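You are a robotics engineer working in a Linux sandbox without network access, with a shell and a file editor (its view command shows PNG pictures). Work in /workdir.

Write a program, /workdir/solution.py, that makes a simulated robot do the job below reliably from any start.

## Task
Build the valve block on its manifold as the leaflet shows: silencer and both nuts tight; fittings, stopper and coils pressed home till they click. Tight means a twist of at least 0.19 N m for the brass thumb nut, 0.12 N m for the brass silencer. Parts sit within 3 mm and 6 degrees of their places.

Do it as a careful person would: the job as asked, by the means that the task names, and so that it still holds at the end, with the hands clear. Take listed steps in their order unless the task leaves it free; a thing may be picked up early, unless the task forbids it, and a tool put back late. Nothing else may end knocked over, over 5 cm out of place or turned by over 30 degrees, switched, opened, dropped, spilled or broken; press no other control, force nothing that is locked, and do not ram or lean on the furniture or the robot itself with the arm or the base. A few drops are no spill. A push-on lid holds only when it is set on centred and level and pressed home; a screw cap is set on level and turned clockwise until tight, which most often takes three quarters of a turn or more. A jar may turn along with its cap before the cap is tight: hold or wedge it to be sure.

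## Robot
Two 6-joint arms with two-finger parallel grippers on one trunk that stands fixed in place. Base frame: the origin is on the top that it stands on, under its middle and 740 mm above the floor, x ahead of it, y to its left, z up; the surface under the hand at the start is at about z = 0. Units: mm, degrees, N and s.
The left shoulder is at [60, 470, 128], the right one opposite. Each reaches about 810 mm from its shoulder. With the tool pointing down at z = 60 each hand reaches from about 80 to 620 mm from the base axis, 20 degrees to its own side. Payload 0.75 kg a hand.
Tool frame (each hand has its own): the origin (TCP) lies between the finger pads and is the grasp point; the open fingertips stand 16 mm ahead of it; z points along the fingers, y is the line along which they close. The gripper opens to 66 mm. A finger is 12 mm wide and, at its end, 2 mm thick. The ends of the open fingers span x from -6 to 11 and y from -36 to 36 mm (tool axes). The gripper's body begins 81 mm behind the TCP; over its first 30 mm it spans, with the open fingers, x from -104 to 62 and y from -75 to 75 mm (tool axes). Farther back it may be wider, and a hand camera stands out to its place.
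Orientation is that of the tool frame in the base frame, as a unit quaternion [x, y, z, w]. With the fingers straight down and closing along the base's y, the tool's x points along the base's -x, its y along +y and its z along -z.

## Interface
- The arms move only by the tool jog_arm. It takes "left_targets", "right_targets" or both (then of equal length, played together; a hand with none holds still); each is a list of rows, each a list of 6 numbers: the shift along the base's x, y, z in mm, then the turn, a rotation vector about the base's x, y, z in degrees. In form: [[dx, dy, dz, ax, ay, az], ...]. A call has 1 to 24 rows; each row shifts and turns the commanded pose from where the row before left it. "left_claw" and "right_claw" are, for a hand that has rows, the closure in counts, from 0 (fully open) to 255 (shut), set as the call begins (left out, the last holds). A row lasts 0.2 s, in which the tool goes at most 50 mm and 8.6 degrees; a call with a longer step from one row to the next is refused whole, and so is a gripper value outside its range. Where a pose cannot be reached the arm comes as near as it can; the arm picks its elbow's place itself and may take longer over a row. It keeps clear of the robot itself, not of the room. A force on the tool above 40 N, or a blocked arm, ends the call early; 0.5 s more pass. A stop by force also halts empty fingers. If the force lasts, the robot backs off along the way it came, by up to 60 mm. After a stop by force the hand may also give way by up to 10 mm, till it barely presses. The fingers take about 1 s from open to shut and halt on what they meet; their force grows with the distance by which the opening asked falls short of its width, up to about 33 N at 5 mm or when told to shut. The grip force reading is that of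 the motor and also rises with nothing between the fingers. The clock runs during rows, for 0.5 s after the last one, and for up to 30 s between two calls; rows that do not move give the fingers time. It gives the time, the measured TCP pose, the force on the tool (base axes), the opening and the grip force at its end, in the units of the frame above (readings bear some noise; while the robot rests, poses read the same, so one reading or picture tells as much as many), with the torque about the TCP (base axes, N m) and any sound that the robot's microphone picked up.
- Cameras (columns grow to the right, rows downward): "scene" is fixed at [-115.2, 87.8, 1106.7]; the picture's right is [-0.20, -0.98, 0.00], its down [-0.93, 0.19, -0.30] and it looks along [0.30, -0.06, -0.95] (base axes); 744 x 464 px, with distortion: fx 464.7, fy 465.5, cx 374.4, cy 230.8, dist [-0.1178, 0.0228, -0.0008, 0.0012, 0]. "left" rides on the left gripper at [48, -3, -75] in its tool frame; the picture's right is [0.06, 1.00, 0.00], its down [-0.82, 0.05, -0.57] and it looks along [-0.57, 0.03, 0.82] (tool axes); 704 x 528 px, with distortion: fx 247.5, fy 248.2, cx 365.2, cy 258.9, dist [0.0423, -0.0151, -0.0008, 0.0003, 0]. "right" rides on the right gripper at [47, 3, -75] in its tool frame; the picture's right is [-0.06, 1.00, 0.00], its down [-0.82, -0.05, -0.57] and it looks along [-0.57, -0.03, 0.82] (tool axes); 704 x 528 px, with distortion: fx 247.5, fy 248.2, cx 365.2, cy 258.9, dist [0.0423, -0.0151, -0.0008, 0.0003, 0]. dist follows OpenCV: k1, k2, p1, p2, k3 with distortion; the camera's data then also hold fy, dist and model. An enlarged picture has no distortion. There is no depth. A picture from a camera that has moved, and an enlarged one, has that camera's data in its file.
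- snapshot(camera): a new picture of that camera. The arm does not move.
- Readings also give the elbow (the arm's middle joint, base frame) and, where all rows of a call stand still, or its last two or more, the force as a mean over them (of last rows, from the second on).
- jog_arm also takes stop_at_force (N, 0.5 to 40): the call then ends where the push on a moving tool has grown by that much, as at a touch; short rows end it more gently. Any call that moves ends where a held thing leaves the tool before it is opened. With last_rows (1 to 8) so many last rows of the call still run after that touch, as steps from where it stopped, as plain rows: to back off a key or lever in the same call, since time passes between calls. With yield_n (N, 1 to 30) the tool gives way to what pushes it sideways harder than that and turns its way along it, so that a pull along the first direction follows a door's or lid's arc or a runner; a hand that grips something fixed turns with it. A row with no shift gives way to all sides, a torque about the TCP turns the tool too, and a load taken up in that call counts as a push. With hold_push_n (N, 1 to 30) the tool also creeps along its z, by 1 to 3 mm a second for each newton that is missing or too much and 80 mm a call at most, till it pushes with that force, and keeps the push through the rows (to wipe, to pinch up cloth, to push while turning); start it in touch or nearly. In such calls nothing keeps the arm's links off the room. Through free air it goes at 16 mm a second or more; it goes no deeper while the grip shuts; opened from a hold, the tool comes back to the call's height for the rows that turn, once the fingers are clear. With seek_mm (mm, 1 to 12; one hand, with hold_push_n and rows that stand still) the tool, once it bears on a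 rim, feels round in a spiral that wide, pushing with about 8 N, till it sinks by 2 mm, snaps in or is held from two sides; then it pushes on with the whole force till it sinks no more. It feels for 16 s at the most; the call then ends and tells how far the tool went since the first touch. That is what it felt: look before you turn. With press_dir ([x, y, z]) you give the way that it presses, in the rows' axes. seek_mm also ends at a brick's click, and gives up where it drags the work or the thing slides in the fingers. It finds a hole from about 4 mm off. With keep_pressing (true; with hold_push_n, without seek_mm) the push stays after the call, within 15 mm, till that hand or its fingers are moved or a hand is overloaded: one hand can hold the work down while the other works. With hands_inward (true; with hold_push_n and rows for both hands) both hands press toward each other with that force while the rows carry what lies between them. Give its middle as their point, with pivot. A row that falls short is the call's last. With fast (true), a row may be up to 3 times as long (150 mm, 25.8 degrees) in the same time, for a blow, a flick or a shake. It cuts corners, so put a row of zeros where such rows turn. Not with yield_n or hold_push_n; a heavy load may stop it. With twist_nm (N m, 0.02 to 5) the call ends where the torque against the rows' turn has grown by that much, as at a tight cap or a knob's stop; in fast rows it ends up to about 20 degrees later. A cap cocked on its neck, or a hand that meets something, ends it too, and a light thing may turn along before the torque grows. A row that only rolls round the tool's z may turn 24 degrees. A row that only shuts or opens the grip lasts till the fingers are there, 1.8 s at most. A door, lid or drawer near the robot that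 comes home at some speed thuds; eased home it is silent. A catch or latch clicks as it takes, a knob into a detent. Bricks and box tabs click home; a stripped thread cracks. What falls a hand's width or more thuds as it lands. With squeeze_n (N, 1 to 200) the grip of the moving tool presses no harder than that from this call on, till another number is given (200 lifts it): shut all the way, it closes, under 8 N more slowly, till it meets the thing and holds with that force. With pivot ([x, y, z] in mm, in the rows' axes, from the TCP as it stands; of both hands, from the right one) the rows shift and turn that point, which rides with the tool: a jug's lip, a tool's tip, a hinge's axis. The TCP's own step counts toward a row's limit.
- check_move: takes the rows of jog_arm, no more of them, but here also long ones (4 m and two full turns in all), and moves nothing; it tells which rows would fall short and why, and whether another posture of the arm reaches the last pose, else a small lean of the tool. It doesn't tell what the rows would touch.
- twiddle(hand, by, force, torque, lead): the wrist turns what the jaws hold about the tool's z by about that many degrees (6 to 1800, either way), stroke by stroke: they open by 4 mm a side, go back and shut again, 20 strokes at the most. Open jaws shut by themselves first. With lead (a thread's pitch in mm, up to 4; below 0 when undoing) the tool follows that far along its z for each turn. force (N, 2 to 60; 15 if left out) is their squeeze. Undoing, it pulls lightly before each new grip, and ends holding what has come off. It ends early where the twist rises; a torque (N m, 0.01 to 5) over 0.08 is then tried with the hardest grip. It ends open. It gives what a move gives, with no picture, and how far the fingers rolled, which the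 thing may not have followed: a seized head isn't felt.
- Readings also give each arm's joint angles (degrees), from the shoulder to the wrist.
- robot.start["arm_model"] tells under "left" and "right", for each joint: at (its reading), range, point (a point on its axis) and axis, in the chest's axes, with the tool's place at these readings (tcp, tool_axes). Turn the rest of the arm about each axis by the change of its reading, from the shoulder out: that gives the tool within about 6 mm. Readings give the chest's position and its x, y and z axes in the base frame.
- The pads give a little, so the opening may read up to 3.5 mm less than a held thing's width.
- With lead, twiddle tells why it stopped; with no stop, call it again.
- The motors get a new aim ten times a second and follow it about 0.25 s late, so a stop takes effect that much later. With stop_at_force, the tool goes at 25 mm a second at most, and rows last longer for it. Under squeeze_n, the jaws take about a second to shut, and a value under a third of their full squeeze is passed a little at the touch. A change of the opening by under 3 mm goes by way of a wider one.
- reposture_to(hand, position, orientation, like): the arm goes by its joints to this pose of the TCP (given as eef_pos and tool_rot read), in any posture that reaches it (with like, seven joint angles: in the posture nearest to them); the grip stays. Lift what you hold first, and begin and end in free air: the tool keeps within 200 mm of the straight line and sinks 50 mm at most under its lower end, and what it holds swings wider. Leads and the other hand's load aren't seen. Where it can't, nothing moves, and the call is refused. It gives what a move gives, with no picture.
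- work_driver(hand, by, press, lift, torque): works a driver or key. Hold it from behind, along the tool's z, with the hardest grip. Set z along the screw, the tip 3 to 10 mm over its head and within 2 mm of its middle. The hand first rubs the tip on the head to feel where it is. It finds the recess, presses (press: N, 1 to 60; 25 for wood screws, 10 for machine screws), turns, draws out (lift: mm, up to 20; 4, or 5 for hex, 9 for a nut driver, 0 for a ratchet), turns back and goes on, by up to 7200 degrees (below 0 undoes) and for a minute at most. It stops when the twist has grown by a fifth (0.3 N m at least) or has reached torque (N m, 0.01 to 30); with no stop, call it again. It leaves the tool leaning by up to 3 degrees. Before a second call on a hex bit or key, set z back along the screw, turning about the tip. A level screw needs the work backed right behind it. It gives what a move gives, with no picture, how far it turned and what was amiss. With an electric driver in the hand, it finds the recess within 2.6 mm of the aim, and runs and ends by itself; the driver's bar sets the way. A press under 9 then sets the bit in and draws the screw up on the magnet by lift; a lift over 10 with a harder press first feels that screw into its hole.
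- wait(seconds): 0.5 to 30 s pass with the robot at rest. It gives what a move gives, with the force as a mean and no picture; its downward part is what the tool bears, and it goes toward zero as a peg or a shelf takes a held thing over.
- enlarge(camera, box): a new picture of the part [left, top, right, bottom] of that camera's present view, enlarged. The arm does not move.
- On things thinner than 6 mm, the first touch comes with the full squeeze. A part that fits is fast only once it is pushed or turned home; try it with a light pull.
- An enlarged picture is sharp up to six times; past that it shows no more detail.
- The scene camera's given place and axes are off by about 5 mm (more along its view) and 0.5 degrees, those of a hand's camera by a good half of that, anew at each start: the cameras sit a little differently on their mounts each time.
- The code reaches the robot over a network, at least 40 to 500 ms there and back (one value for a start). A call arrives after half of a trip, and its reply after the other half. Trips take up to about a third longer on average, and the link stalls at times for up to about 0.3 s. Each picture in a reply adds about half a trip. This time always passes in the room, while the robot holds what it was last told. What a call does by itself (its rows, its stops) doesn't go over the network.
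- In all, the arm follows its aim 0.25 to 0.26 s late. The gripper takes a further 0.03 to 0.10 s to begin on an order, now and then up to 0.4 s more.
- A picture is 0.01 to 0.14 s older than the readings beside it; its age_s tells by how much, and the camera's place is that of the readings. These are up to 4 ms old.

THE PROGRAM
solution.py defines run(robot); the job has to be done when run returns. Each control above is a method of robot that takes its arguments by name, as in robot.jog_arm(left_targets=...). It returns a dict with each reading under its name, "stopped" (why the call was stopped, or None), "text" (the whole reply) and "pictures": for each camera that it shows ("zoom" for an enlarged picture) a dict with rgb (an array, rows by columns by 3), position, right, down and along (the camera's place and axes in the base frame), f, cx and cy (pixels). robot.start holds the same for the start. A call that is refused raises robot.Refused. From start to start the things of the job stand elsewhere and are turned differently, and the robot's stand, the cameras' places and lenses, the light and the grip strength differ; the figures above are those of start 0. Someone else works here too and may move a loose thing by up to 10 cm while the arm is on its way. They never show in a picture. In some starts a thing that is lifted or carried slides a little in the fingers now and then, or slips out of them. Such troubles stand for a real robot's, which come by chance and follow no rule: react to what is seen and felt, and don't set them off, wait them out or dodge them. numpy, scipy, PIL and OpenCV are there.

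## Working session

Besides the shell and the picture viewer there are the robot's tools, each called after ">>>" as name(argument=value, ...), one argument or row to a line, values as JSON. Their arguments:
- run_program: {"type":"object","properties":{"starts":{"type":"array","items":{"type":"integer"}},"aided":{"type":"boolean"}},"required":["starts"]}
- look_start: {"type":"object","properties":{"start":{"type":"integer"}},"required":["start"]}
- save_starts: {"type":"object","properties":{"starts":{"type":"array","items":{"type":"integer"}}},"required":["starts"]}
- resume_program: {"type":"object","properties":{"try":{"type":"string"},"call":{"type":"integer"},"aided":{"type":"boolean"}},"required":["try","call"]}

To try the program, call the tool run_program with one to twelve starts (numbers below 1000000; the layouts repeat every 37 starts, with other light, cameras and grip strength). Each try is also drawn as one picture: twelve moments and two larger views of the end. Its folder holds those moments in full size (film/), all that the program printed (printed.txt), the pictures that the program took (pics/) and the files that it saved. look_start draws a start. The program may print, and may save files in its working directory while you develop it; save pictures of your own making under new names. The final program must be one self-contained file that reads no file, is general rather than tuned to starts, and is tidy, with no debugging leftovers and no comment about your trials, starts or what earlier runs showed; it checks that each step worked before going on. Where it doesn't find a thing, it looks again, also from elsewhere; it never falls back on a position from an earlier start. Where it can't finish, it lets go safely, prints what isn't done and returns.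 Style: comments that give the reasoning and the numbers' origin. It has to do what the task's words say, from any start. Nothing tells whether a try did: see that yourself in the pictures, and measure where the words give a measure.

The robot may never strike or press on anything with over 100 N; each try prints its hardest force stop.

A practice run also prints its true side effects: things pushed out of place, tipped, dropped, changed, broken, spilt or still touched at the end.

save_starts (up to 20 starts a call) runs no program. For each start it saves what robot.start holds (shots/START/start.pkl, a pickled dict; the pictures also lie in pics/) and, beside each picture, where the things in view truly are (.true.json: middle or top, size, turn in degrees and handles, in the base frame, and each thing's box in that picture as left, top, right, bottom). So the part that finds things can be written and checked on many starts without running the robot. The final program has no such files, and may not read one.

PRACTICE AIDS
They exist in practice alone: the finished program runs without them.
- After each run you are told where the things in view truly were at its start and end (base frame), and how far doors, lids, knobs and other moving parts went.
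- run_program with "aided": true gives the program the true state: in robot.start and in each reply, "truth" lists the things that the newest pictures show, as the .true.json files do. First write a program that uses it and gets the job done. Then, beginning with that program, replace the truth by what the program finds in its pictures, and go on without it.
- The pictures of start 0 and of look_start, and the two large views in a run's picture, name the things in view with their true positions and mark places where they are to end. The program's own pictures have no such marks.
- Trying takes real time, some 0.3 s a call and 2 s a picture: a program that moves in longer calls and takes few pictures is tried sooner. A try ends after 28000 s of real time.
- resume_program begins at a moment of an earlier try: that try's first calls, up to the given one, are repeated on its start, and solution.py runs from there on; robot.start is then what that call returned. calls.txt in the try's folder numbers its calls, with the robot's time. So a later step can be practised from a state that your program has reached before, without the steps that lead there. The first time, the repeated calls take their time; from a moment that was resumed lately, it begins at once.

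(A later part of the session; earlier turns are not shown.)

```bash
cd /workdir && ls && wc -l src/* && cat tools/build.py
```

```text
bak
dev
pics
runs
shots
solution.py
src
start0
tools
   118 src/a_geometry.py
   251 src/b_arm.py
   221 src/c_shapes.py
   261 src/d_vision.py
   295 src/e_cell.py
   393 src/f_find.py
   253 src/g_plan.py
   206 src/h_feel.py
   423 src/i_job.py
  2421 total
import glob,sys,re
src=''.join(open(f).read() for f in sorted(glob.glob('/workdir/src/*.py')))
open('/workdir/dev/lib.py','w').write(src)
if len(sys.argv)>1 and sys.argv[1]=='final':
    out=''.join(l for l in src.splitlines(True) if not l.rstrip().endswith('# note') and not re.match(r'\s*(self\.)?(cell\.)?note\(',l))
    compile(out,'s','exec');open('/workdir/solution.py','w').write(out)
elif len(sys.argv)>1: open('/workdir/solution.py','w').write(src+'\n\n'+open('/workdir/dev/devtools.py').read()+'\n\n'+open(sys.argv[1]).read())
```

```bash
cd /workdir && cat src/a_geometry.py src/b_arm.py
```

```text
import collections
import functools
import itertools
import re

import cv2
import numpy as np
from scipy.ndimage import maximum_filter1d
from scipy.optimize import least_squares
from scipy.spatial import ConvexHull, cKDTree

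# ----------------------------------------------------------------------------------------------
# Geometry. Lengths are mm, angles degrees; a pose is a 4x4 matrix.
# ----------------------------------------------------------------------------------------------

RAD = np.pi / 180
EX, EY, EZ = np.eye(3)
DOWN = np.diag([-1.0, 1.0, -1.0])  # the tool pointing straight down, closing along the base's y


class Trouble(Exception):
    """A step did not work; the message says what was seen or felt."""


class Dropped(Trouble):
    """The fingers have shut on nothing."""


class Changed(Trouble):
    """Things are not where the plan took them to be."""


def vec(*values):
    return np.array(values, float)


def norm(v):
    return float(np.linalg.norm(v))


def unit(v):
    return v / np.maximum(np.linalg.norm(v, axis=-1, keepdims=True), 1e-9)


def rot(rotvec):
    return cv2.Rodrigues(np.asarray(rotvec, float) * RAD)[0]


def turn_of(R):
    return cv2.Rodrigues(np.ascontiguousarray(R[:3, :3]))[0].ravel() / RAD


def quat_matrix(q):
    x, y, z, w = unit(np.asarray(q, float))
    K = np.array([[0, -z, y], [z, 0, -x], [-y, x, 0]])
    return np.eye(3) + 2 * w * K + 2 * K @ K


def pose(p=(0, 0, 0), R=None):
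    T = np.eye(4)
    T[:3, 3] = p
    if R is not None:
        T[:3, :3] = R
    return T


def inv(T):
    return pose(-T[:3, :3].T @ T[:3, 3], T[:3, :3].T)


def carry(T, points):
    return np.asarray(points, float) @ T[:3, :3].T + T[:3, 3]


def shifted(T, shift):
    return pose(T[:3, 3] + shift, T[:3, :3])


def altered(T, change):
    """T after a shift and a turn about its own origin, both given along its own axes."""
    return T @ pose(change[:3], rot(change[3:]))


def change_between(A, B):
    """The change for which altered(A, change) is B."""
    D = inv(A) @ B
    return np.r_[D[:3, 3], turn_of(D)]


def step_between(A, B):
    """The shift and turn from A to B along the outer frame's axes, as in a row of jog_arm."""
    return np.r_[B[:3, 3] - A[:3, 3], turn_of(B[:3, :3] @ A[:3, :3].T)]


def angle_between(a, b):
    return float(np.arccos(np.clip(unit(a) @ unit(b), -1, 1)) / RAD)


def tilt_of(T):
    return angle_between(T[:3, 2], EZ)


def swing(a, b):
    """The smallest rotation that takes direction a to direction b."""
    return rot(unit(np.cross(a, b)) * angle_between(a, b))


def heading(v):
    return float(np.arctan2(v[1], v[0]) / RAD)


def wrap(angle):
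    return (angle + 180) % 360 - 180


def around(point, radius):
    """The corners of a flat box about a point."""
    return point + np.array(list(itertools.product((-1, 1), (-1, 1), (-0.3, 0.3)))) * radius


# ----------------------------------------------------------------------------------------------
# The arms
# ----------------------------------------------------------------------------------------------

# The joints are waist, shoulder, elbow, forearm roll, wrist pitch and wrist roll. Each acts as a
# spring with dry friction. These figures were measured by comparing commands with readings.
STICK = vec(0.27, 0.54, 0.43, 0.17, 0.14, 0.29)  # degrees by which a moving joint trails
SOFTNESS = vec(0.3, 0.24, 0.29, 1.5, 1.5, 2.0)  # degrees a joint yields per N m
SAG = vec(0.75, 0.53, 0.57) / 300  # degrees per mm of level upper arm / forearm / forearm (elbow)
OPEN = 66.0  # the gripper's full opening
TIP = 16.0  # the fingertips stand this far ahead of the TCP


class Chain:
    """Kinematics of an arm with a spherical wrist. Each link lies along its own x axis."""

    AXES = (2, 1, 1, 0, 1, 0)
    TOOL = np.array([[0.0, 0, 1], [0, 1, 0], [-1, 0, 0]])

    def __init__(self, start, hand):
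        model = start["arm_model"][hand]
        chest = pose(start["chest position"], np.transpose(start["chest axes"]))
        real = [0, 1, 3, 4, 5, 6]  # the model's third joint is a dummy
        points = carry(chest, model["point"])[real]
        axes = (np.array(model["axis"]) @ chest[:3, :3].T)[real]
        self.first = chest @ pose(model["tcp"], rot(turn_of(np.transpose(model["tool_axes"]))))
        self.shoulder = points[1]
        self.upper, self.fore = norm(points[2] - points[1]), norm(points[4] - points[2])
        self.palm = norm(self.first[:3, 3] - points[4])
        self.start = self.solve(self.first)
        self.sign = np.sign((self.forward(self.start)[2] * axes).sum(1))
        self.real, self.at = real, np.array(model["at"])[real]
        ends = self.start[:, None] + self.sign[:, None] * (np.array(model["range"])[real] - self.at[:, None])
        self.low, self.high = ends.min(1), ends.max(1)

    def from_readings(self, angles):
        return self.start + self.sign * (np.array(angles)[self.real] - self.at)

    def forward(self, q):
        """The tool's pose, and a point on each joint's axis and that axis."""
        R, p, points, axes = np.eye(3), self.shoulder, [], []
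        for axis, angle, length in zip(self.AXES, q, (0, self.upper, self.fore, 0, 0, self.palm)):
            points.append(p)
            axes.append(R[:, axis])
            R = R @ rot(np.eye(3)[axis] * angle)
            p = p + R[:, 0] * length
        return pose(p, R @ self.TOOL), np.array(points), np.array(axes)

    def jacobian(self, q, point=None):
        """Shift (mm) of a point that rides with the tool, and the tool's turn, per joint degree."""
        T, points, axes = self.forward(q)
        point = T[:3, 3] if point is None else point
        return np.vstack([np.cross(axes, point - points).T * RAD, axes.T])

    def solve(self, T):
        """The elbow-up joint angles for a tool pose or an array of them; NaN beyond the arm's length."""
        upper, fore = self.upper, self.fore
        wrist = T[..., :3, 3] - self.palm * T[..., :3, 2] - self.shoulder
        span = np.linalg.norm(wrist, axis=-1)
        span = np.where((abs(upper - fore) + 1 < span) & (span < upper + fore), span, np.nan)
        waist = np.arctan2(wrist[..., 1], wrist[..., 0])
        shoulder = -np.arcsin(wrist[..., 2] / span) - np.arccos((upper ** 2 + span ** 2 - fore ** 2) / (2 * upper * span))
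        elbow = np.arccos((span ** 2 - upper ** 2 - fore ** 2) / (2 * upper * fore))
        cw, sw, cp, sp = np.cos(waist), np.sin(waist), np.cos(shoulder + elbow), np.sin(shoulder + elbow)
        forearm = np.stack([cw * cp, sw * cp, -sp, -sw, cw, 0 * sp, cw * sp, sw * sp, cp], -1)
        W = forearm.reshape(*span.shape, 3, 3) @ T[..., :3, :3] @ self.TOOL.T  # what the wrist must turn
        return np.stack([waist, shoulder, elbow, np.arctan2(W[..., 1, 0], -W[..., 2, 0]),
                         np.arccos(np.clip(W[..., 0, 0], -1, 1)), np.arctan2(W[..., 0, 1], W[..., 0, 2])], -1) / RAD

    def droop(self, q):
        """What gravity does to shoulder and elbow: it grows with the links' level lengths."""
        upper, fore = self.upper * np.cos(q[1] * RAD), self.fore * np.cos((q[1] + q[2]) * RAD)
        return vec(0, SAG[0] * upper + SAG[1] * fore, SAG[2] * fore, 0, 0, 0)


class Arm:
    """One arm, moved by its joints so that friction, sag and the motors' offsets are made up for.

    q is what the motors read; aim is what they are told. The true pose is that of q + offset.
    """

    def __init__(self, robot, hand):
        self.robot, self.hand = robot, hand
        self.side = 1 if hand == "left" else -1
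        self.chain = Chain(robot.start, hand)
        self.offset = np.zeros(6)
        self.given_mount = inv(self.chain.first) @ camera_pose(robot.start["pictures"][hand])
        self.mount = self.given_mount.copy()
        self.q = self.chain.start.copy()
        self.aim = self.q - self.chain.droop(self.q)
        self.reply = robot.start
        self.opening = OPEN
        self.claw = 0
        self.why = ""  # the reason for the last stop
        self.sounds = ""
        self.held, self.hold, self.width = None, None, None  # the part in the fingers, its pose in the tool, its width

    # What the readings say

    def true_pose(self, q=None, offset=None):
        q = self.q if q is None else q
        offset = self.offset if offset is None else offset
        return self.chain.forward(q + offset)[0]

    def joints_for(self, T):
        """The readings at which the tool is truly at T."""
        return self.chain.solve(T) - self.offset

    def margin(self, q):
        """Degrees to the nearest joint limit; a nearly straight elbow or wrist counts as one."""
        low = np.maximum(self.chain.low, (-360, -360, 14, -360, 12, -360))
        return np.nan_to_num(np.minimum(q - low, self.chain.high - q).min(-1), nan=-1.0)

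    def read(self, reply):
        """Blend joint angles and tool pose, each rounded in its own way, into one reading."""
        self.reply = reply
        q = self.chain.from_readings(reply[self.hand + "_joint angles"])
        told = pose(reply[self.hand + "_eef_pos"], quat_matrix(reply[self.hand + "_tool_rot"]))
        weight = 1 / vec(0.06, 0.06, 0.06, 0.04, 0.04, 0.04)
        A = np.vstack([self.chain.jacobian(q) * weight[:, None], np.eye(6) / 0.03])
        b = np.r_[step_between(self.chain.forward(q)[0], told) * weight, np.zeros(6)]
        self.q = q + np.linalg.lstsq(A, b, rcond=None)[0]
        self.opening = reply[self.hand + "_opening"]
        self.sounds += reply.get("heard", "")
        self.force = np.array(reply[self.hand + "_wrist_force"])
        self.torque = np.array(reply[self.hand + "_ft_torque"])

    def read_camera(self, picture):
        """A picture tells where the arm has crept to since the last reading."""
        self.q = self.chain.solve(camera_pose(picture) @ inv(self.given_mount))

    def load(self, tool):
        """The solids that the hand holds, as (solid, pose), with the tool at the given pose."""
        return [(solid, tool @ self.hold) for solid in self.held.shape.solids] if self.held else []

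    def bodies(self):
        """The upper arm, the forearm and the hand, as (solid, pose)."""
        T, points, _ = self.chain.forward(self.q + self.offset)
        links = [(LINK, pose(a, swing(EZ, b - a))) for a, b in (points[1:3], points[2:5:2])]
        return links + fingers_at(T, self.opening) + [(box, T) for box in HAND_BODY]

    def find_aim(self):
        """After a call that moved the aim by itself, get it back from the motors' torques."""
        _, points, axes = self.chain.forward(self.q)
        torques = np.r_[np.cross(axes, points[4] - points)[:3] @ self.force / 1000, axes[3:] @ self.torque]
        self.aim = self.q - self.chain.droop(self.q) - SOFTNESS * torques

    # Motion

    def rest_aim(self, q):
        """The aim under which the joints bear no friction at q, and so do not creep."""
        return q - self.chain.droop(q)

    def push_aim(self, q, force, point=None):
        """The extra aim that makes the tool exert this force at a point, and no torque there."""
        return SOFTNESS * (self.chain.jacobian(q, point)[:3].T @ force) / RAD / 1000

    def play(self, rows):
        """One call of jog_arm; tells whether it ran to its end."""
        self.read(self.robot.jog_arm(**{self.hand + "_targets": [[round(float(v), 3) for v in row] for row in rows],
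                                        self.hand + "_claw": self.claw}))
        done = not self.reply["stopped"] and "out of reach" not in self.reply["text"]
        if not done:
            self.why = self.reply["stopped"] or "the pose is out of its reach"
            self.read(self.robot.wait(seconds=1.0))  # time for emptied fingers to shut
            self.find_aim()
        if self.held and self.opening < 4:
            raise Dropped("the %s slipped out of the fingers" % self.held.name)
        return done

    def send(self, aims):
        """Play joint aims, one a row; steps too long for one row are split."""
        rows = []
        for aim in aims:
            whole = step_between(self.chain.forward(self.aim)[0], self.chain.forward(aim)[0])
            count = int(max(norm(whole[:3]) / 44, norm(whole[3:]) / 7.8)) + 1  # limits: 50 mm, 8.6 deg
            stops = [self.chain.forward(self.aim + (aim - self.aim) * k / count)[0] for k in range(count + 1)]
            rows += [step_between(a, b) for a, b in zip(stops, stops[1:])]
            self.aim = aim
        return all(self.play(part) for part in np.array_split(np.array(rows), -(-len(rows) // 24)))

    def roll(self, steps):
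        """Turn the last joint alone, by these steps of 24 degrees at most. Gives the twist that it then exerts."""
        axis = self.chain.forward(self.aim)[0][:3, 2]
        self.aim = self.aim + vec(0, 0, 0, 0, 0, sum(steps))
        if not self.play([np.r_[0, 0, 0, axis * step] for step in [*steps, 0]]):
            raise Trouble("the %s wrist was stopped: %s" % (self.hand, self.why))
        return -self.torque @ axis

    def allows(self, stops, first=0):
        """Whether the controller, which keeps the arm off the robot's body, would let it go through these readings.

        Only the way from the stop of the index first on is judged.
        """
        aims, count = [self.aim, *map(self.rest_aim, stops)], 24 // len(stops)
        path = [self.aim] + [q for a, b in zip(aims, aims[1:]) for q in np.linspace(a, b, count + 1)[1:]]
        tools = [self.chain.forward(q)[0] for q in path]
        rows = [step_between(a, b).round(3).tolist() for a, b in zip(tools, tools[1:])]
        text = self.robot.check_move(**{self.hand + "_targets": rows})["text"]
        return all(int(row) <= first * count for row in re.findall(r"\d+", text.split("(")[0]))

    def follow(self, path):
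        """Go through joint readings in free air. Each joint is led by as much as it will trail."""
        aims, before, lead = [], self.q, np.zeros(6)
        for q in path:
            lead = np.where(abs(q - before) > 0.02, np.sign(q - before), lead)
            aims.append(self.rest_aim(q) + STICK * lead)
            before = q
        start, goal = self.q, path[-1]
        done = self.send(aims + [aims[-1], self.rest_aim(goal)])
        if done:  # a joint that slid a good way shows how far the aim is from what it is taken for
            self.aim = self.aim + 0.4 * (self.q - goal) * (abs(goal - start) > 1.0)
        return done

    def sweep(self, start, goal, pace=40.0):
        """Joint readings from start to goal, pace mm (or 7 degrees) apart."""
        whole = step_between(self.true_pose(start), self.true_pose(goal))
        count = int(np.ceil(max(norm(whole[:3]) / pace, norm(whole[3:]) / 7, abs(goal - start).max() / 10)))
        return [start + (goal - start) * (k + 1) / count for k in range(count)] or [goal]

    def line(self, T, pace):
        """Move straight to the true pose T, by pace mm a row."""
        start = self.true_pose()
        whole = step_between(start, T)
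        count = int(max(norm(whole[:3]) / pace, norm(whole[3:]) / 7)) + 1
        path = [self.joints_for(pose(start[:3, 3] + whole[:3] * k / count, rot(whole[3:] * k / count) @ start[:3, :3]))
                for k in range(1, count + 1)]
        if np.isnan(path).any():
            raise Trouble("a straight move leaves the %s arm's reach" % self.hand)
        if not self.follow(path):
            raise Trouble("the %s arm was stopped: %s" % (self.hand, self.why))

    def rise(self, height):
        """Go straight up by so much, or as far as the arm reaches."""
        for lift in np.arange(height, 4, -5.0):
            if self.margin(self.joints_for(shifted(self.true_pose(), EZ * lift))) > -0.99:
                return self.line(shifted(self.true_pose(), EZ * lift), 12)

    def set_claw(self, opening):
        self.claw = int(round(np.clip(255 * (1 - opening / OPEN), 0, 255)))

    def grip(self, opening):
        self.set_claw(opening)
        self.send([self.aim])


def camera_pose(picture):
    axes = np.transpose([picture["right"], picture["down"], picture["along"]])
    return pose(picture["position"], rot(turn_of(axes)))
```

```bash
cd /workdir && cat src/c_shapes.py src/d_vision.py
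```

```text
# ----------------------------------------------------------------------------------------------
# Shapes, as unions of convex solids. Sizes were measured in enlarged pictures.
# ----------------------------------------------------------------------------------------------

def ring(radius, z, count, x=0.0, y=0.0):
    a = (np.arange(count) + 0.5) * 2 * np.pi / count
    return np.c_[x + radius * np.cos(a), y + radius * np.sin(a), np.full(count, float(z))]


def ring_edge(radius, z, spacing, x=0.0, y=0.0):
    """Points of a level circle, and its direction at each."""
    points = ring(radius, z, max(10, int(2 * np.pi * radius / spacing)), x, y)
    return points, np.cross(EZ, unit(points - (x, y, z)))


def straight_edge(a, b, spacing):
    count = max(2, int(norm(b - a) / spacing))
    return a + (b - a) * (np.arange(count)[:, None] + 0.5) / count, np.tile(unit(b - a), (count, 1))


class Solid:
    """A convex solid, kept as its corners and its faces' planes."""

    def __init__(self, corners, colour=None):
        self.corners, self.colour = np.array(corners, float), colour
        self.planes = np.unique(ConvexHull(self.corners).equations.round(5), axis=0)
        self.middle, self.low, self.high = self.corners.mean(0), self.corners.min(0), self.corners.max(0)
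        self.radius = np.linalg.norm(self.corners - self.middle, axis=1).max()

    def distance(self, points):
        """How far points lie outside (exact before a face, too small before an edge)."""
        return (points @ self.planes[:, :3].T + self.planes[:, 3]).max(-1)

    def hides(self, points, eye, grow):
        """Whether the solid, grown by so much, lies between each point and the eye."""
        start = points @ self.planes[:, :3].T + self.planes[:, 3] - grow
        rate = self.planes[:, :3] @ eye + self.planes[:, 3] - grow - start
        cut = -start / np.where(abs(rate) < 1e-9, 1e-9, rate)
        enter = np.where(rate < 0, cut, 0).max(1, initial=0)
        leave = np.where(rate >= 0, cut, 1).min(1, initial=1)
        return enter < leave

    def edges(self, eye, spacing):
        return []


class Box(Solid):
    def __init__(self, x, y, z, colour=None):
        super().__init__(list(itertools.product(x, y, z)), colour)
        self.ends = np.array([x, y, z], float)

    def edges(self, eye, spacing):
        facing = np.c_[eye < self.ends[:, 0], eye > self.ends[:, 1]]
        found = []
        for along, i, j in itertools.product(range(3), (0, 1), (0, 1)):
            first, second = (along + 1) % 3, (along + 2) % 3
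            if facing[first, i] or facing[second, j]:
                ends = np.zeros((2, 3))
                ends[:, along], ends[:, first], ends[:, second] = self.ends[along], self.ends[first, i], self.ends[second, j]
                found.append(straight_edge(*ends, spacing))
        return found

    def surface(self, spacing):
        grid = np.stack(np.meshgrid(*[np.linspace(a, b, int((b - a) / spacing) + 2) for a, b in self.ends]), -1)
        grid = grid.reshape(-1, 3)
        return grid[self.distance(grid) > -1e-6]


class Round(Solid):
    """An upright cylinder or cone."""

    def __init__(self, radius, z, colour=None, top_radius=None, x=0.0, y=0.0):
        self.radii, self.z, self.at = (radius, top_radius or radius), z, (x, y)
        super().__init__(np.vstack([ring(r, h, 20, x, y) for r, h in zip(self.radii, z)]), colour)

    def edges(self, eye, spacing):
        found = [ring_edge(r, h, spacing, *self.at) for r, h in zip(self.radii, self.z)]
        # The sides' outline lies where a plane through the eye touches the cone.
        away = eye[:2] - self.at
        widening = (self.radii[1] - self.radii[0]) / (self.z[1] - self.z[0])
        share = (self.radii[0] + widening * (eye[2] - self.z[0])) / max(norm(away), 1e-6)
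        for sign in (-1, 1) if abs(share) < 0.9 else ():
            a = heading(away) * RAD + sign * np.arccos(share)
            ends = [vec(self.at[0] + r * np.cos(a), self.at[1] + r * np.sin(a), h) for r, h in zip(self.radii, self.z)]
            found.append(straight_edge(*ends, spacing))
        return found

    def surface(self, spacing):
        count = int((self.z[1] - self.z[0]) / spacing) + 2
        rings = [ring_edge(r, h, spacing, *self.at)[0]
                 for r, h in zip(np.linspace(*self.radii, count), np.linspace(*self.z, count))]
        return np.vstack(rings + [[[*self.at, h] for h in self.z]])


class Shape:
    """Solids and the circles (x, y, z, radius) that show on them. Upright, it stands on z = 0."""

    def __init__(self, solids, circles=(), spacing=4.0):
        self.solids, self.circles = solids, circles
        self.corners = np.vstack([s.corners for s in solids])
        self.middle = (self.corners.min(0) + self.corners.max(0)) / 2
        self.radius = np.linalg.norm(self.corners - self.middle, axis=1).max()
        self.height = self.corners[:, 2].max()
        self.skin = np.vstack([s.surface(spacing) for s in solids])
        self.colours = sorted({s.colour for s in solids} - {None})

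    def bottom(self, T):
        return carry(T, self.corners)[:, 2].min()

    def top(self):
        """The height of the face over its origin."""
        return max(solid.high[2] for solid in self.solids if solid.distance(EZ * solid.middle[2]) < 0)

    def resting(self, R):
        """The pose, turned by R, that rests on z = 0 with its middle over the origin."""
        return pose((*-(R @ self.middle)[:2], -(self.corners @ R[2]).min()), R)

    def edges(self, eye, spacing):
        """Points and directions of the edges that an eye sees, all in the shape's own frame."""
        found = [edge for solid in self.solids for edge in solid.edges(eye, spacing)]
        found += [ring_edge(r, z, spacing * 0.7, x, y) for x, y, z, r in self.circles]
        points, directions = (np.vstack(part) for part in zip(*found))
        seen = ~np.any([solid.hides(points, eye, -0.2) for solid in self.solids], 0)
        return points[seen], directions[seen]


# The manifold's frame has its origin on the top face, in the middle of the rows of ports.
DECK = 26.0  # height of that face over the table
STATIONS = (63.0, 21.0, -21.0, -63.0)  # y of the four valves, from the left
FRONT = -48.0  # x of the holes for silencer, fittings and stopper
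EXHAUST = 102.0  # y of the silencer's hole
POSTS = ((-12.0, 100.0), (-12.0, -100.0))
STEM = 16.0  # x of a valve's stem
MANIFOLD_FACE = Shape([Box((-66, 36), (-118, 118), (-DECK, 0))],
                      [(x, y, 0, 3.25) for x in (-9, 0, 9) for y in STATIONS]
                      + [(FRONT, y, 0, 4.05) for y in STATIONS] + [(FRONT, EXHAUST, 0, 5.1)], 6.0)
MANIFOLD_TOP = Box((-62, 32), (-114, 114), (-0.1, 0))
MANIFOLD_PINS = Shape([Round(2.5, (0, 15), x=x, y=y) for x in (-20, 20) for y in STATIONS]
                      + [Round(r, z, x=x, y=y) for x, y in POSTS for r, z in ((7, (0, 36)), (2.9, (36, 59.5)))], spacing=3.0)
MANIFOLD_TABS = [Box((-27, -3), y, (-DECK, 8 - DECK)) for y in ((118, 138), (-138, -118))]
MANIFOLD = Shape(MANIFOLD_FACE.solids + MANIFOLD_PINS.solids + MANIFOLD_TABS, MANIFOLD_FACE.circles, 3.0)
MANIFOLD_MARKS = Shape(MANIFOLD_FACE.solids + MANIFOLD_PINS.solids, MANIFOLD_FACE.circles)
MAST_FOOT = Shape([Round(52, (0, 54)), Round(42, (54, 108))], spacing=8.0)
MAST = Shape([Round(24, (0, 900))], spacing=12.0)
MAST_POSE = pose((0, 0, 95), rot(EY * -18))
ARM_BASE = Shape([Round(106, (0, 12)), Round(80, (12, 160))], spacing=8.0)
# The leaflet is an A3 sheet on a stand that leans back by 30 degrees; its frame is on the table.
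LEAFLET = Shape([Box((-1, 0), (-210, 210), (0, 297))], spacing=100.0)
LEAFLET_LEAN = pose((0, 0, 7), rot(EY * 30))
STAND = Shape([Box((-8, 12), (-219, 219), (-6, 307))], spacing=10.0)
STAND_FOOT = Shape([Box((0, 175), (-219, 219), (0, 12))], spacing=12.0)


class Kind:
    """A kind of part.

    grips lists how fingers can take it: the heading of the closing axis, the width across that,
    the spots that the pads may lie on, and the lowest height for the fingertips.
    turns are the turns about its upright axis that leave it the same; tumbles are the other ways
    in which it can come to rest, as turns from upright.
    """

    def __init__(self, name, shape, grips, turns, tumbles=()):
        self.name, self.shape, self.grips, self.turns = name, shape, grips, turns
        self.round = len(turns) > 2
        self.spins = np.array([pose(R=rot(EZ * turn)) for turn in turns])
        self.rests = [shape.resting(rot(turn)) for turn in [(0, 0, 0), *tumbles]]


def valve(name, colour):
    # It is 56 by 22 by 28, but the body's edges are rounded and so show 0.2 mm further in.
    # The white one has no stem, and where its bare metal base lies uppermost that looks white too.
    blank = colour == "white"
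    solids = [Box((-27.9, 27.9), (-10.9, 10.9), (0, 10), colour if blank else None), Box((-27.8, 27.8), (-10.8, 10.8), (10, 27.8), colour)]
    stem = [] if blank else [Round(4.5, (27.8, 44.5), x=STEM), Round(4.5, (44.5, 46), None, 3.2, STEM)]
    grips = [(0, 22, [(x, 0, 21) for x in (0, -12, 12)], 12), (90, 56, [(0, 0, 21)], 12)]
    tumbles = [(90, 0, 0), (0, 90, 0)] + ([(-90, 0, 0), (0, -90, 0), (0, 203, 0)] if stem else [(180, 0, 0)])
    return Kind(name, Shape(solids + stem, [(x, 0, 0, 3.25) for x in (-20, 20)]), grips, (0,) if stem else (0, 180), tumbles)


def turned_part(name, solids, circles, width, height, lowest, lying=90):
    return Kind(name, Shape(solids, circles, 3.0), [(0, width, [(0, 0, height)], lowest)], range(0, 360, 15),
                [(0, lying, 0), (0, 180, 0)])


SILENCER = turned_part("silencer", [Round(4.9, (0, 8), "brass"), Round(11.8, (8, 22), "brass"),
                                    Round(10, (22, 42), "bronze", 8), Round(8, (42, 44), "bronze", 6)], (), 23.6, 17, 11, 100)
FITTING = turned_part("fitting", [Round(3.9, (0, 10)), Round(7.5, (10, 16)), Round(7.5, (16, 32), "blue")],
                      [(0, 0, 32, 2.9)], 15, 23, 17)
STOPPER = turned_part("stopper", [Round(3.9, (0, 10), "red"), Round(7.5, (10, 26), "red"), Round(7.5, (26, 28), "red", 5.7)],
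                      (), 15, 18, 11.5)
NUT = turned_part("thumb nut", [Round(7, (0, 6), "brass"), Round(13, (6, 18), "brass")], [(0, 0, 18, 3.3)], 26, 13, 7)
COIL = turned_part("coil", [Round(11, (0, 23.7), "black"), Round(4, (23.7, 25.3), "red")], (), 22, 12, 4)
SEAL = Kind("seal", Shape([Box((-27.9, 27.9), (-10.9, 10.9), (0, 8), "orange")], [(x, 0, 8, 3.1) for x in (-20, -9, 0, 9, 20)]),
            [(0, 22, [(x, 0, 5.5) for x in (0, -10, 10, -18, 18)], 1.5), (90, 56, [(0, 0, 5.5)], 1.5)], (0, 180), [(90, 0, 0)])
STRAP = Kind("strap", Shape([Box((-9, 9), (-114, 114), (0, 10), "dark")], [(0, y, 10, 3.4) for y in (-100, 100)]),
             [(90, 18, [(0, y, 7) for y in (0, -12, 12)], 2)], (0, 180), [(0, 90, 0)])
RACK = Kind("rack", Shape([Box((-18, 18), (-94, 94), (0, 16), "dark")], [(0, y, 16, 4.2) for y in range(-76, 77, 38)]), [], (0, 180))
BLOCK = valve("blanking block", "white")
VALVES = [valve(colour + " valve", colour) for colour in ("blue", "green", "yellow")] + [BLOCK]


def finger(side):
    """A finger's hull at zero opening: x from, x to, inner and outer y, for four heights z."""
    levels = ((TIP, -5, 7, 0, 2), (0, -11, 13, 1.3, 8.5), (-45, -31, 30, 5, 27), (-73, -33, 27, 6, 28))
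    return Solid([(x, side * y, z) for z, x0, x1, y0, y1 in levels for x in (x0, x1) for y in (y0, y1)])


FINGERS = {side: finger(side) for side in (-1, 1)}
# The rest of the hand, with 5 mm to spare all round.
HAND_BODY = (Box((-45, 36), (-82, 82), (-107, -67)),  # the rail of the fingers
             Box((25, 68), (-17, 17), (-99, -66)),  # the hand's camera
             Box((-122, -35), (-37, 37), (-145, -86)),  # the bracket opposite
             Box((-47, 45), (-45, 45), (-235, -100)))  # the wrist
LINK = Round(50, (-40, 340))  # generous for the upper arm and the forearm


def fingers_at(T, opening):
    return [(FINGERS[side], T @ pose((0, side * opening / 2, 0))) for side in FINGERS]


# ----------------------------------------------------------------------------------------------
# Pictures, and fitting a known shape to the edges in one
# ----------------------------------------------------------------------------------------------

class View:
    """A picture with its lens and the best guess T at its camera's true pose."""

    def __init__(self, picture, T=None):
        self.rgb = picture["rgb"]
        self.size = np.array(self.rgb.shape[1::-1])
        self.focal = vec(picture["f"], picture.get("fy", picture["f"]))
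        self.centre = vec(picture["cx"], picture["cy"])
        self.dist = np.array(picture.get("dist", np.zeros(5)), float)
        self.T = camera_pose(picture) if T is None else T
        self.blockers = []  # (solid, pose) of what rides in front of the camera

    def smooth(self):
        return cv2.GaussianBlur(self.rgb.astype(np.float32), (0, 0), 0.7)

    def light(self):
        """The picture with its gamma undone. Only in this is a blurred edge steepest where it truly lies."""
        return cv2.GaussianBlur(self.rgb.astype(np.float32) ** 2.2, (0, 0), 0.7)

    def project(self, points):
        local = carry(inv(self.T), points)
        depth = np.maximum(local[..., 2], 1.0)
        x, y = local[..., 0] / depth, local[..., 1] / depth
        k1, k2, p1, p2, k3 = self.dist
        r2 = np.minimum(x * x + y * y, 3.5)  # past the picture's corners the polynomial turns back
        gain = 1 + r2 * (k1 + r2 * (k2 + r2 * k3))
        bent = np.stack([x * gain + 2 * p1 * x * y + p2 * (r2 + 2 * x * x),
                         y * gain + p1 * (r2 + 2 * y * y) + 2 * p2 * x * y], -1)
        return bent * self.focal + self.centre

    def rays(self, pixels):
        flat = (np.asarray(pixels, float).reshape(-1, 1, 2) - self.centre) / self.focal
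        flat = cv2.undistortPointsIter(flat, np.eye(3), self.dist, None, None, (3, 20, 1e-7))[:, 0]
        return np.c_[flat, np.ones(len(flat))] @ self.T[:3, :3].T

    def on_level(self, pixels, z):
        rays = self.rays(pixels)
        return self.T[:3, 3] + rays * (z - self.T[2, 3]) / np.minimum(rays[:, 2:], -1e-3)

    def scale_at(self, point):
        """Pixels to the millimetre."""
        return self.focal[0] / max(carry(inv(self.T), point)[2], 1.0)

    def inside(self, pixels, border=0):
        return ((pixels >= border) & (pixels <= self.size - 1 - border)).all(-1)

    def lookup(self, image, points):
        """An image's values where these points show; zero for those outside it."""
        pixels = self.project(points)
        spots = np.clip(np.rint(pixels), 0, self.size - 1).astype(int)
        return image[spots[..., 1], spots[..., 0]] * self.inside(pixels)

    def hidden(self, points, blockers, grow):
        covered = np.zeros(len(points), bool)
        for solid, T in blockers:
            back = inv(T)
            covered |= solid.hides(carry(back, points), carry(back, self.T[:3, 3]), grow)
        return covered

    def cover(self, bodies, grow=0.0):
        """The pixels that these (solid, pose) pairs fill, each grown by so many millimetres."""
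        mask = np.zeros(self.size[::-1], np.uint8)
        for solid, T in bodies:
            polygon = self.silhouette(solid, T)
            if polygon is not None:
                cv2.fillPoly(mask, [np.rint(polygon * 16).astype(np.int32)], 1, cv2.LINE_8, 4)
                width = int(2 * grow * self.scale_at(carry(T, solid.middle)))
                if width:
                    cv2.polylines(mask, [np.rint(polygon).astype(np.int32)], True, 1, min(width, 60))
        return mask > 0

    def silhouette(self, solid, T):
        """A solid's outline in pixels, with its sides bent as the lens bends them."""
        local = carry(inv(self.T) @ T, solid.corners)
        ahead, behind = local[local[:, 2] > 5], local[local[:, 2] <= 5]
        if not len(ahead):
            return None
        if len(behind):
            share = (ahead[:, None, 2:] - 5) / (ahead[:, None, 2:] - behind[None, :, 2:])
            ahead = np.vstack([ahead, (ahead[:, None] + share * (behind[None] - ahead[:, None])).reshape(-1, 3)])
        hull = cv2.convexHull((ahead[:, :2] / ahead[:, 2:]).astype(np.float32))[:, 0]
        if self.dist.any():
            shares = np.linspace(0, 1, int(np.clip(8 * np.ptp(hull), 1, 24)), endpoint=False)[:, None]
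            hull = (hull[:, None] + (np.roll(hull, -1, 0) - hull)[:, None] * shares).reshape(-1, 2)
        return np.clip(self.project(carry(self.T, np.c_[hull, np.ones(len(hull))] * 100)), -30000, 30000)


def sample(image, pixels):
    pixels = pixels.astype(np.float32)
    return cv2.remap(image, pixels[..., 0], pixels[..., 1], cv2.INTER_LINEAR, borderMode=cv2.BORDER_REPLICATE)


def contrast(image, pixels, normals, offsets):
    """The change of colour per pixel along each normal, at the given even offsets."""
    step = offsets[1] - offsets[0]
    wide = np.r_[offsets[0] - step, offsets, offsets[-1] + step]
    spots = pixels[:, None] + normals[:, None] * wide[:, None]
    along = normals[:, None, ::-1] * (-1.5, 1.5)  # a mean along the edge quiets the grain
    colours = (sample(image, spots - along) + sample(image, spots) + sample(image, spots + along)) / 3
    return np.linalg.norm(colours[:, 2:] - colours[:, :-2], axis=-1) / (2 * step)


class Fit:
    """The pose at which a shape's edges lie best on a picture's.

    spread gives how far the guess may be off, along and about the axes of the frame pivot, which
    rides with the shape. A random search picks the right edges; least squares then polish.
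    T is the result, support the share of the visible edges found, and sharpness the inverse
    covariance that the picture alone gives, in the pivot's frame.
    """

    def __init__(self, view, shape, guess, spread, blockers=(), pivot=None, grow=0.7):
        self.view, self.shape, self.grow = view, shape, grow
        self.blockers = list(view.blockers) + list(blockers)
        self.pivot = pose(shape.middle) if pivot is None else pivot
        self.guess, self.spread = guess, np.maximum(np.array(spread, float), 1e-4)
        self.spacing = max(5 / view.scale_at(carry(guess, shape.middle)), shape.radius / 45)
        self.T, self.support, self.count, self.sharpness = guess, 0.0, 0, np.zeros((6, 6))
        change = np.zeros(6)
        if len(self.outline(change)[0]) < 15:
            return
        change = self.search(self.search(change, self.spread), self.spread / 4)
        for window in (3.0, 2.0, 1.5, 1.5):
            change = self.polish(change, window)
        self.change, self.T = change, self.placed(change)

    def placed(self, change):
        return altered(self.guess @ self.pivot, change) @ inv(self.pivot)

    def outline(self, change):
        """Pixels and normals of the visible edges, and how they move along those with the pose."""
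        view, T = self.view, self.placed(change)
        points, directions = self.shape.edges(carry(inv(T), view.T[:3, 3]), self.spacing)
        world = carry(T, points)
        keep = view.inside(view.project(world), 4) & ~view.hidden(world, self.blockers, self.grow)
        points, directions, pixels = points[keep], directions[keep], view.project(world[keep])
        normals = unit(view.project(carry(T, points + 0.05 * directions)) - pixels)[:, ::-1] * (1, -1)
        slopes = [((view.project(carry(self.placed(change + 0.01 * e), points)) - pixels) * normals).sum(1) / 0.01
                  for e in np.eye(6)]
        return pixels, normals, np.transpose(slopes)

    def search(self, change, spread):
        pixels, normals, slopes = self.outline(change)
        if len(pixels) < 15:
            return change
        swings = np.linalg.norm(slopes * spread, axis=1)
        reach = int(np.clip(2.8 * swings.max(), 4, 90))
        strength = np.tanh(contrast(self.view.smooth, pixels, normals, np.arange(-reach, reach + 1.0)) / 9)
        rows, random = np.arange(len(pixels)), np.random.default_rng(0)
        best, width = np.zeros((1, 6)), 1.2
        for _ in range(7):  # the fittest poses breed, in ever smaller steps
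            blur = 1 + 2 * int(np.median(swings) * width / 6)
            table = cv2.blur(maximum_filter1d(strength, blur, axis=1), (max(3, blur), 1))
            trials = best[random.integers(len(best), size=700)] + random.normal(size=(700, 6)) * spread * width
            trials[:len(best)] = best
            columns = np.clip(np.rint(trials @ slopes.T).astype(int) + reach, 0, 2 * reach)
            score = table[rows, columns].mean(1) - 0.004 * (((change + trials) / self.spread) ** 2).sum(1)
            best, width = trials[np.argsort(-score)[:12]], width * 0.55
        return change + best[0]

    def polish(self, change, window):
        pixels, normals, slopes = self.outline(change)
        self.count = len(pixels)
        if self.count < 15:
            return change
        offsets = np.arange(-window - 1, window + 1.01, 0.5)
        strength, seeming = (contrast(image, pixels, normals, offsets) for image in (self.view.light, self.view.smooth))
        strength *= seeming.max(1, keepdims=True) / (strength.max(1, keepdims=True) + 1e-6)
        rows, peak = np.arange(self.count), 2 + strength[:, 2:-2].argmax(1)
        before, top, after = (strength[rows, peak + k] for k in (-2, 0, 2))
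        found = (top > 3.0) & (top >= np.maximum(before, after))
        miss = offsets[peak] + np.clip(0.5 * (before - after) / np.minimum(before - 2 * top + after, -1e-3), -0.5, 0.5)
        step, trust = np.zeros(6), found * np.tanh(top / 12)
        for _ in range(4):
            weight = trust / (1 + ((miss - slopes @ step) / (window / 3)) ** 2)
            self.sharpness = slopes.T @ (slopes * weight[:, None])  # as if each point were good to 1 px
            step = np.linalg.solve(self.sharpness + np.diag(self.spread ** -2),
                                   slopes.T @ (weight * miss) - change / self.spread ** 2)
        self.good = found & (abs(miss - slopes @ step) < 1.0)
        self.support, self.pixels = self.good.mean(), pixels
        return change + step


def fit_near_or_far(view, shape, guesses, near, far, **options):
    """The best fit within the spread near of a guess, unless one within the spread far is clearly better."""
    close = max((Fit(view, shape, guess, near, **options) for guess in guesses), key=lambda fit: fit.support)
    wide = Fit(view, shape, close.guess, far, **options)
    return wide if wide.support > max(close.support + 0.12, 0.6) else close


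def facing(view, T, point):
    """A frame at a point of the body at T (in the body's axes), its z along the line of sight."""
    sight = unit(point - carry(inv(T), view.T[:3, 3]))
    return pose(point, swing(-EZ, sight) @ DOWN)


class TopView:
    """A picture redrawn as a map of the level z; seen tells which cells the picture covers."""

    def __init__(self, view, z, xs, ys, cell):
        self.corner, self.cell, self.z = vec(xs[0], ys[0]), cell, z
        x, y = np.meshgrid(np.arange(*xs, cell), np.arange(*ys, cell), indexing="ij")
        points = np.stack([x, y, np.full(x.shape, z)], -1)
        self.grey = sample(view.smooth, view.project(points)).mean(-1)
        self.seen = view.lookup(~view.cover(view.blockers, 3.0), points)

    def matches(self, draw, size, yaws, scales):
        """(likeness, pose) of the best place for each turn of a pattern, the best first.

        draw(paint) lays the pattern down by calls of paint(polygon, brightness).
        """
        def relief(image, weight):
            around = cv2.GaussianBlur(image * weight, (0, 0), 8) / (cv2.GaussianBlur(weight, (0, 0), 8) + 1e-4)
            return cv2.GaussianBlur(np.tanh((image - around) / 25) * weight, (0, 0), 1.2)

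        half, found = int(size / 2 / self.cell), []
        image = np.pad(relief(self.grey, self.seen.astype(np.float32)), half)
        for yaw, scale in itertools.product(yaws, scales):
            canvas = np.zeros((2 * half + 1,) * 2, np.uint8) + 128

            def paint(polygon, brightness):
                spots = (polygon @ rot(EZ * yaw).T)[:, 1::-1] * scale / self.cell + half
                cv2.fillConvexPoly(canvas, np.rint(spots * 16).astype(np.int32), 128 + brightness, cv2.LINE_AA, 4)

            draw(paint)
            pattern = relief(canvas.astype(np.float32), np.ones(canvas.shape, np.float32))
            likeness = cv2.matchTemplate(image, pattern, cv2.TM_CCORR) / (pattern ** 2).sum()
            at = np.unravel_index(likeness.argmax(), likeness.shape)
            found.append((likeness.max(), pose((*(self.corner + vec(*at) * self.cell), self.z), rot(EZ * yaw))))
        return sorted(found, key=lambda match: -match[0])


def find_manifold(view):
    """The best fit of the manifold in a picture whose camera's pose may be degrees off."""
    def draw(paint):
        paint(MANIFOLD_FACE.solids[0].corners[[1, 3, 7, 5]], 25)
        for x, y, _, radius in MANIFOLD_FACE.circles:
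            paint(ring(radius, 0, 10, x, y), -70 if x > FRONT else -10)

    matches = TopView(view, DECK, (100, 620), (-330, 330), 2.0).matches(draw, 300, range(-32, 33, 4), (0.95, 1.0, 1.05))
    fits = [Fit(view, MANIFOLD_FACE, T, (3, 3, 14, 3.5, 3.5, 2.5), [(s, T) for s in MANIFOLD_PINS.solids],
                facing(view, T, vec(-15, 0, 0)), 2.0) for _, T in matches[:4]]
    return max(fits, key=lambda fit: fit.support * min(fit.count, 150))


def paper_ends(view, T):
    """The share of a leaflet's visible rim at which it is brighter 4 mm inside than 4 mm outside."""
    points, directions = LEAFLET.edges(vec(-500, 0, 150), 8.0)
    inward = np.cross(directions, EX)
    inward *= np.sign(((LEAFLET.middle - points) * inward).sum(1))[:, None]
    seen = view.inside(view.project(carry(T, points)), 4) & ~view.hidden(carry(T, points), view.blockers, 2.0)
    inner, outer = (view.lookup(view.smooth.mean(-1), carry(T, points + inward * way)) for way in (4, -4))
    return (inner > 1.04 * outer)[seen].sum() / max(seen.sum(), 40)
```

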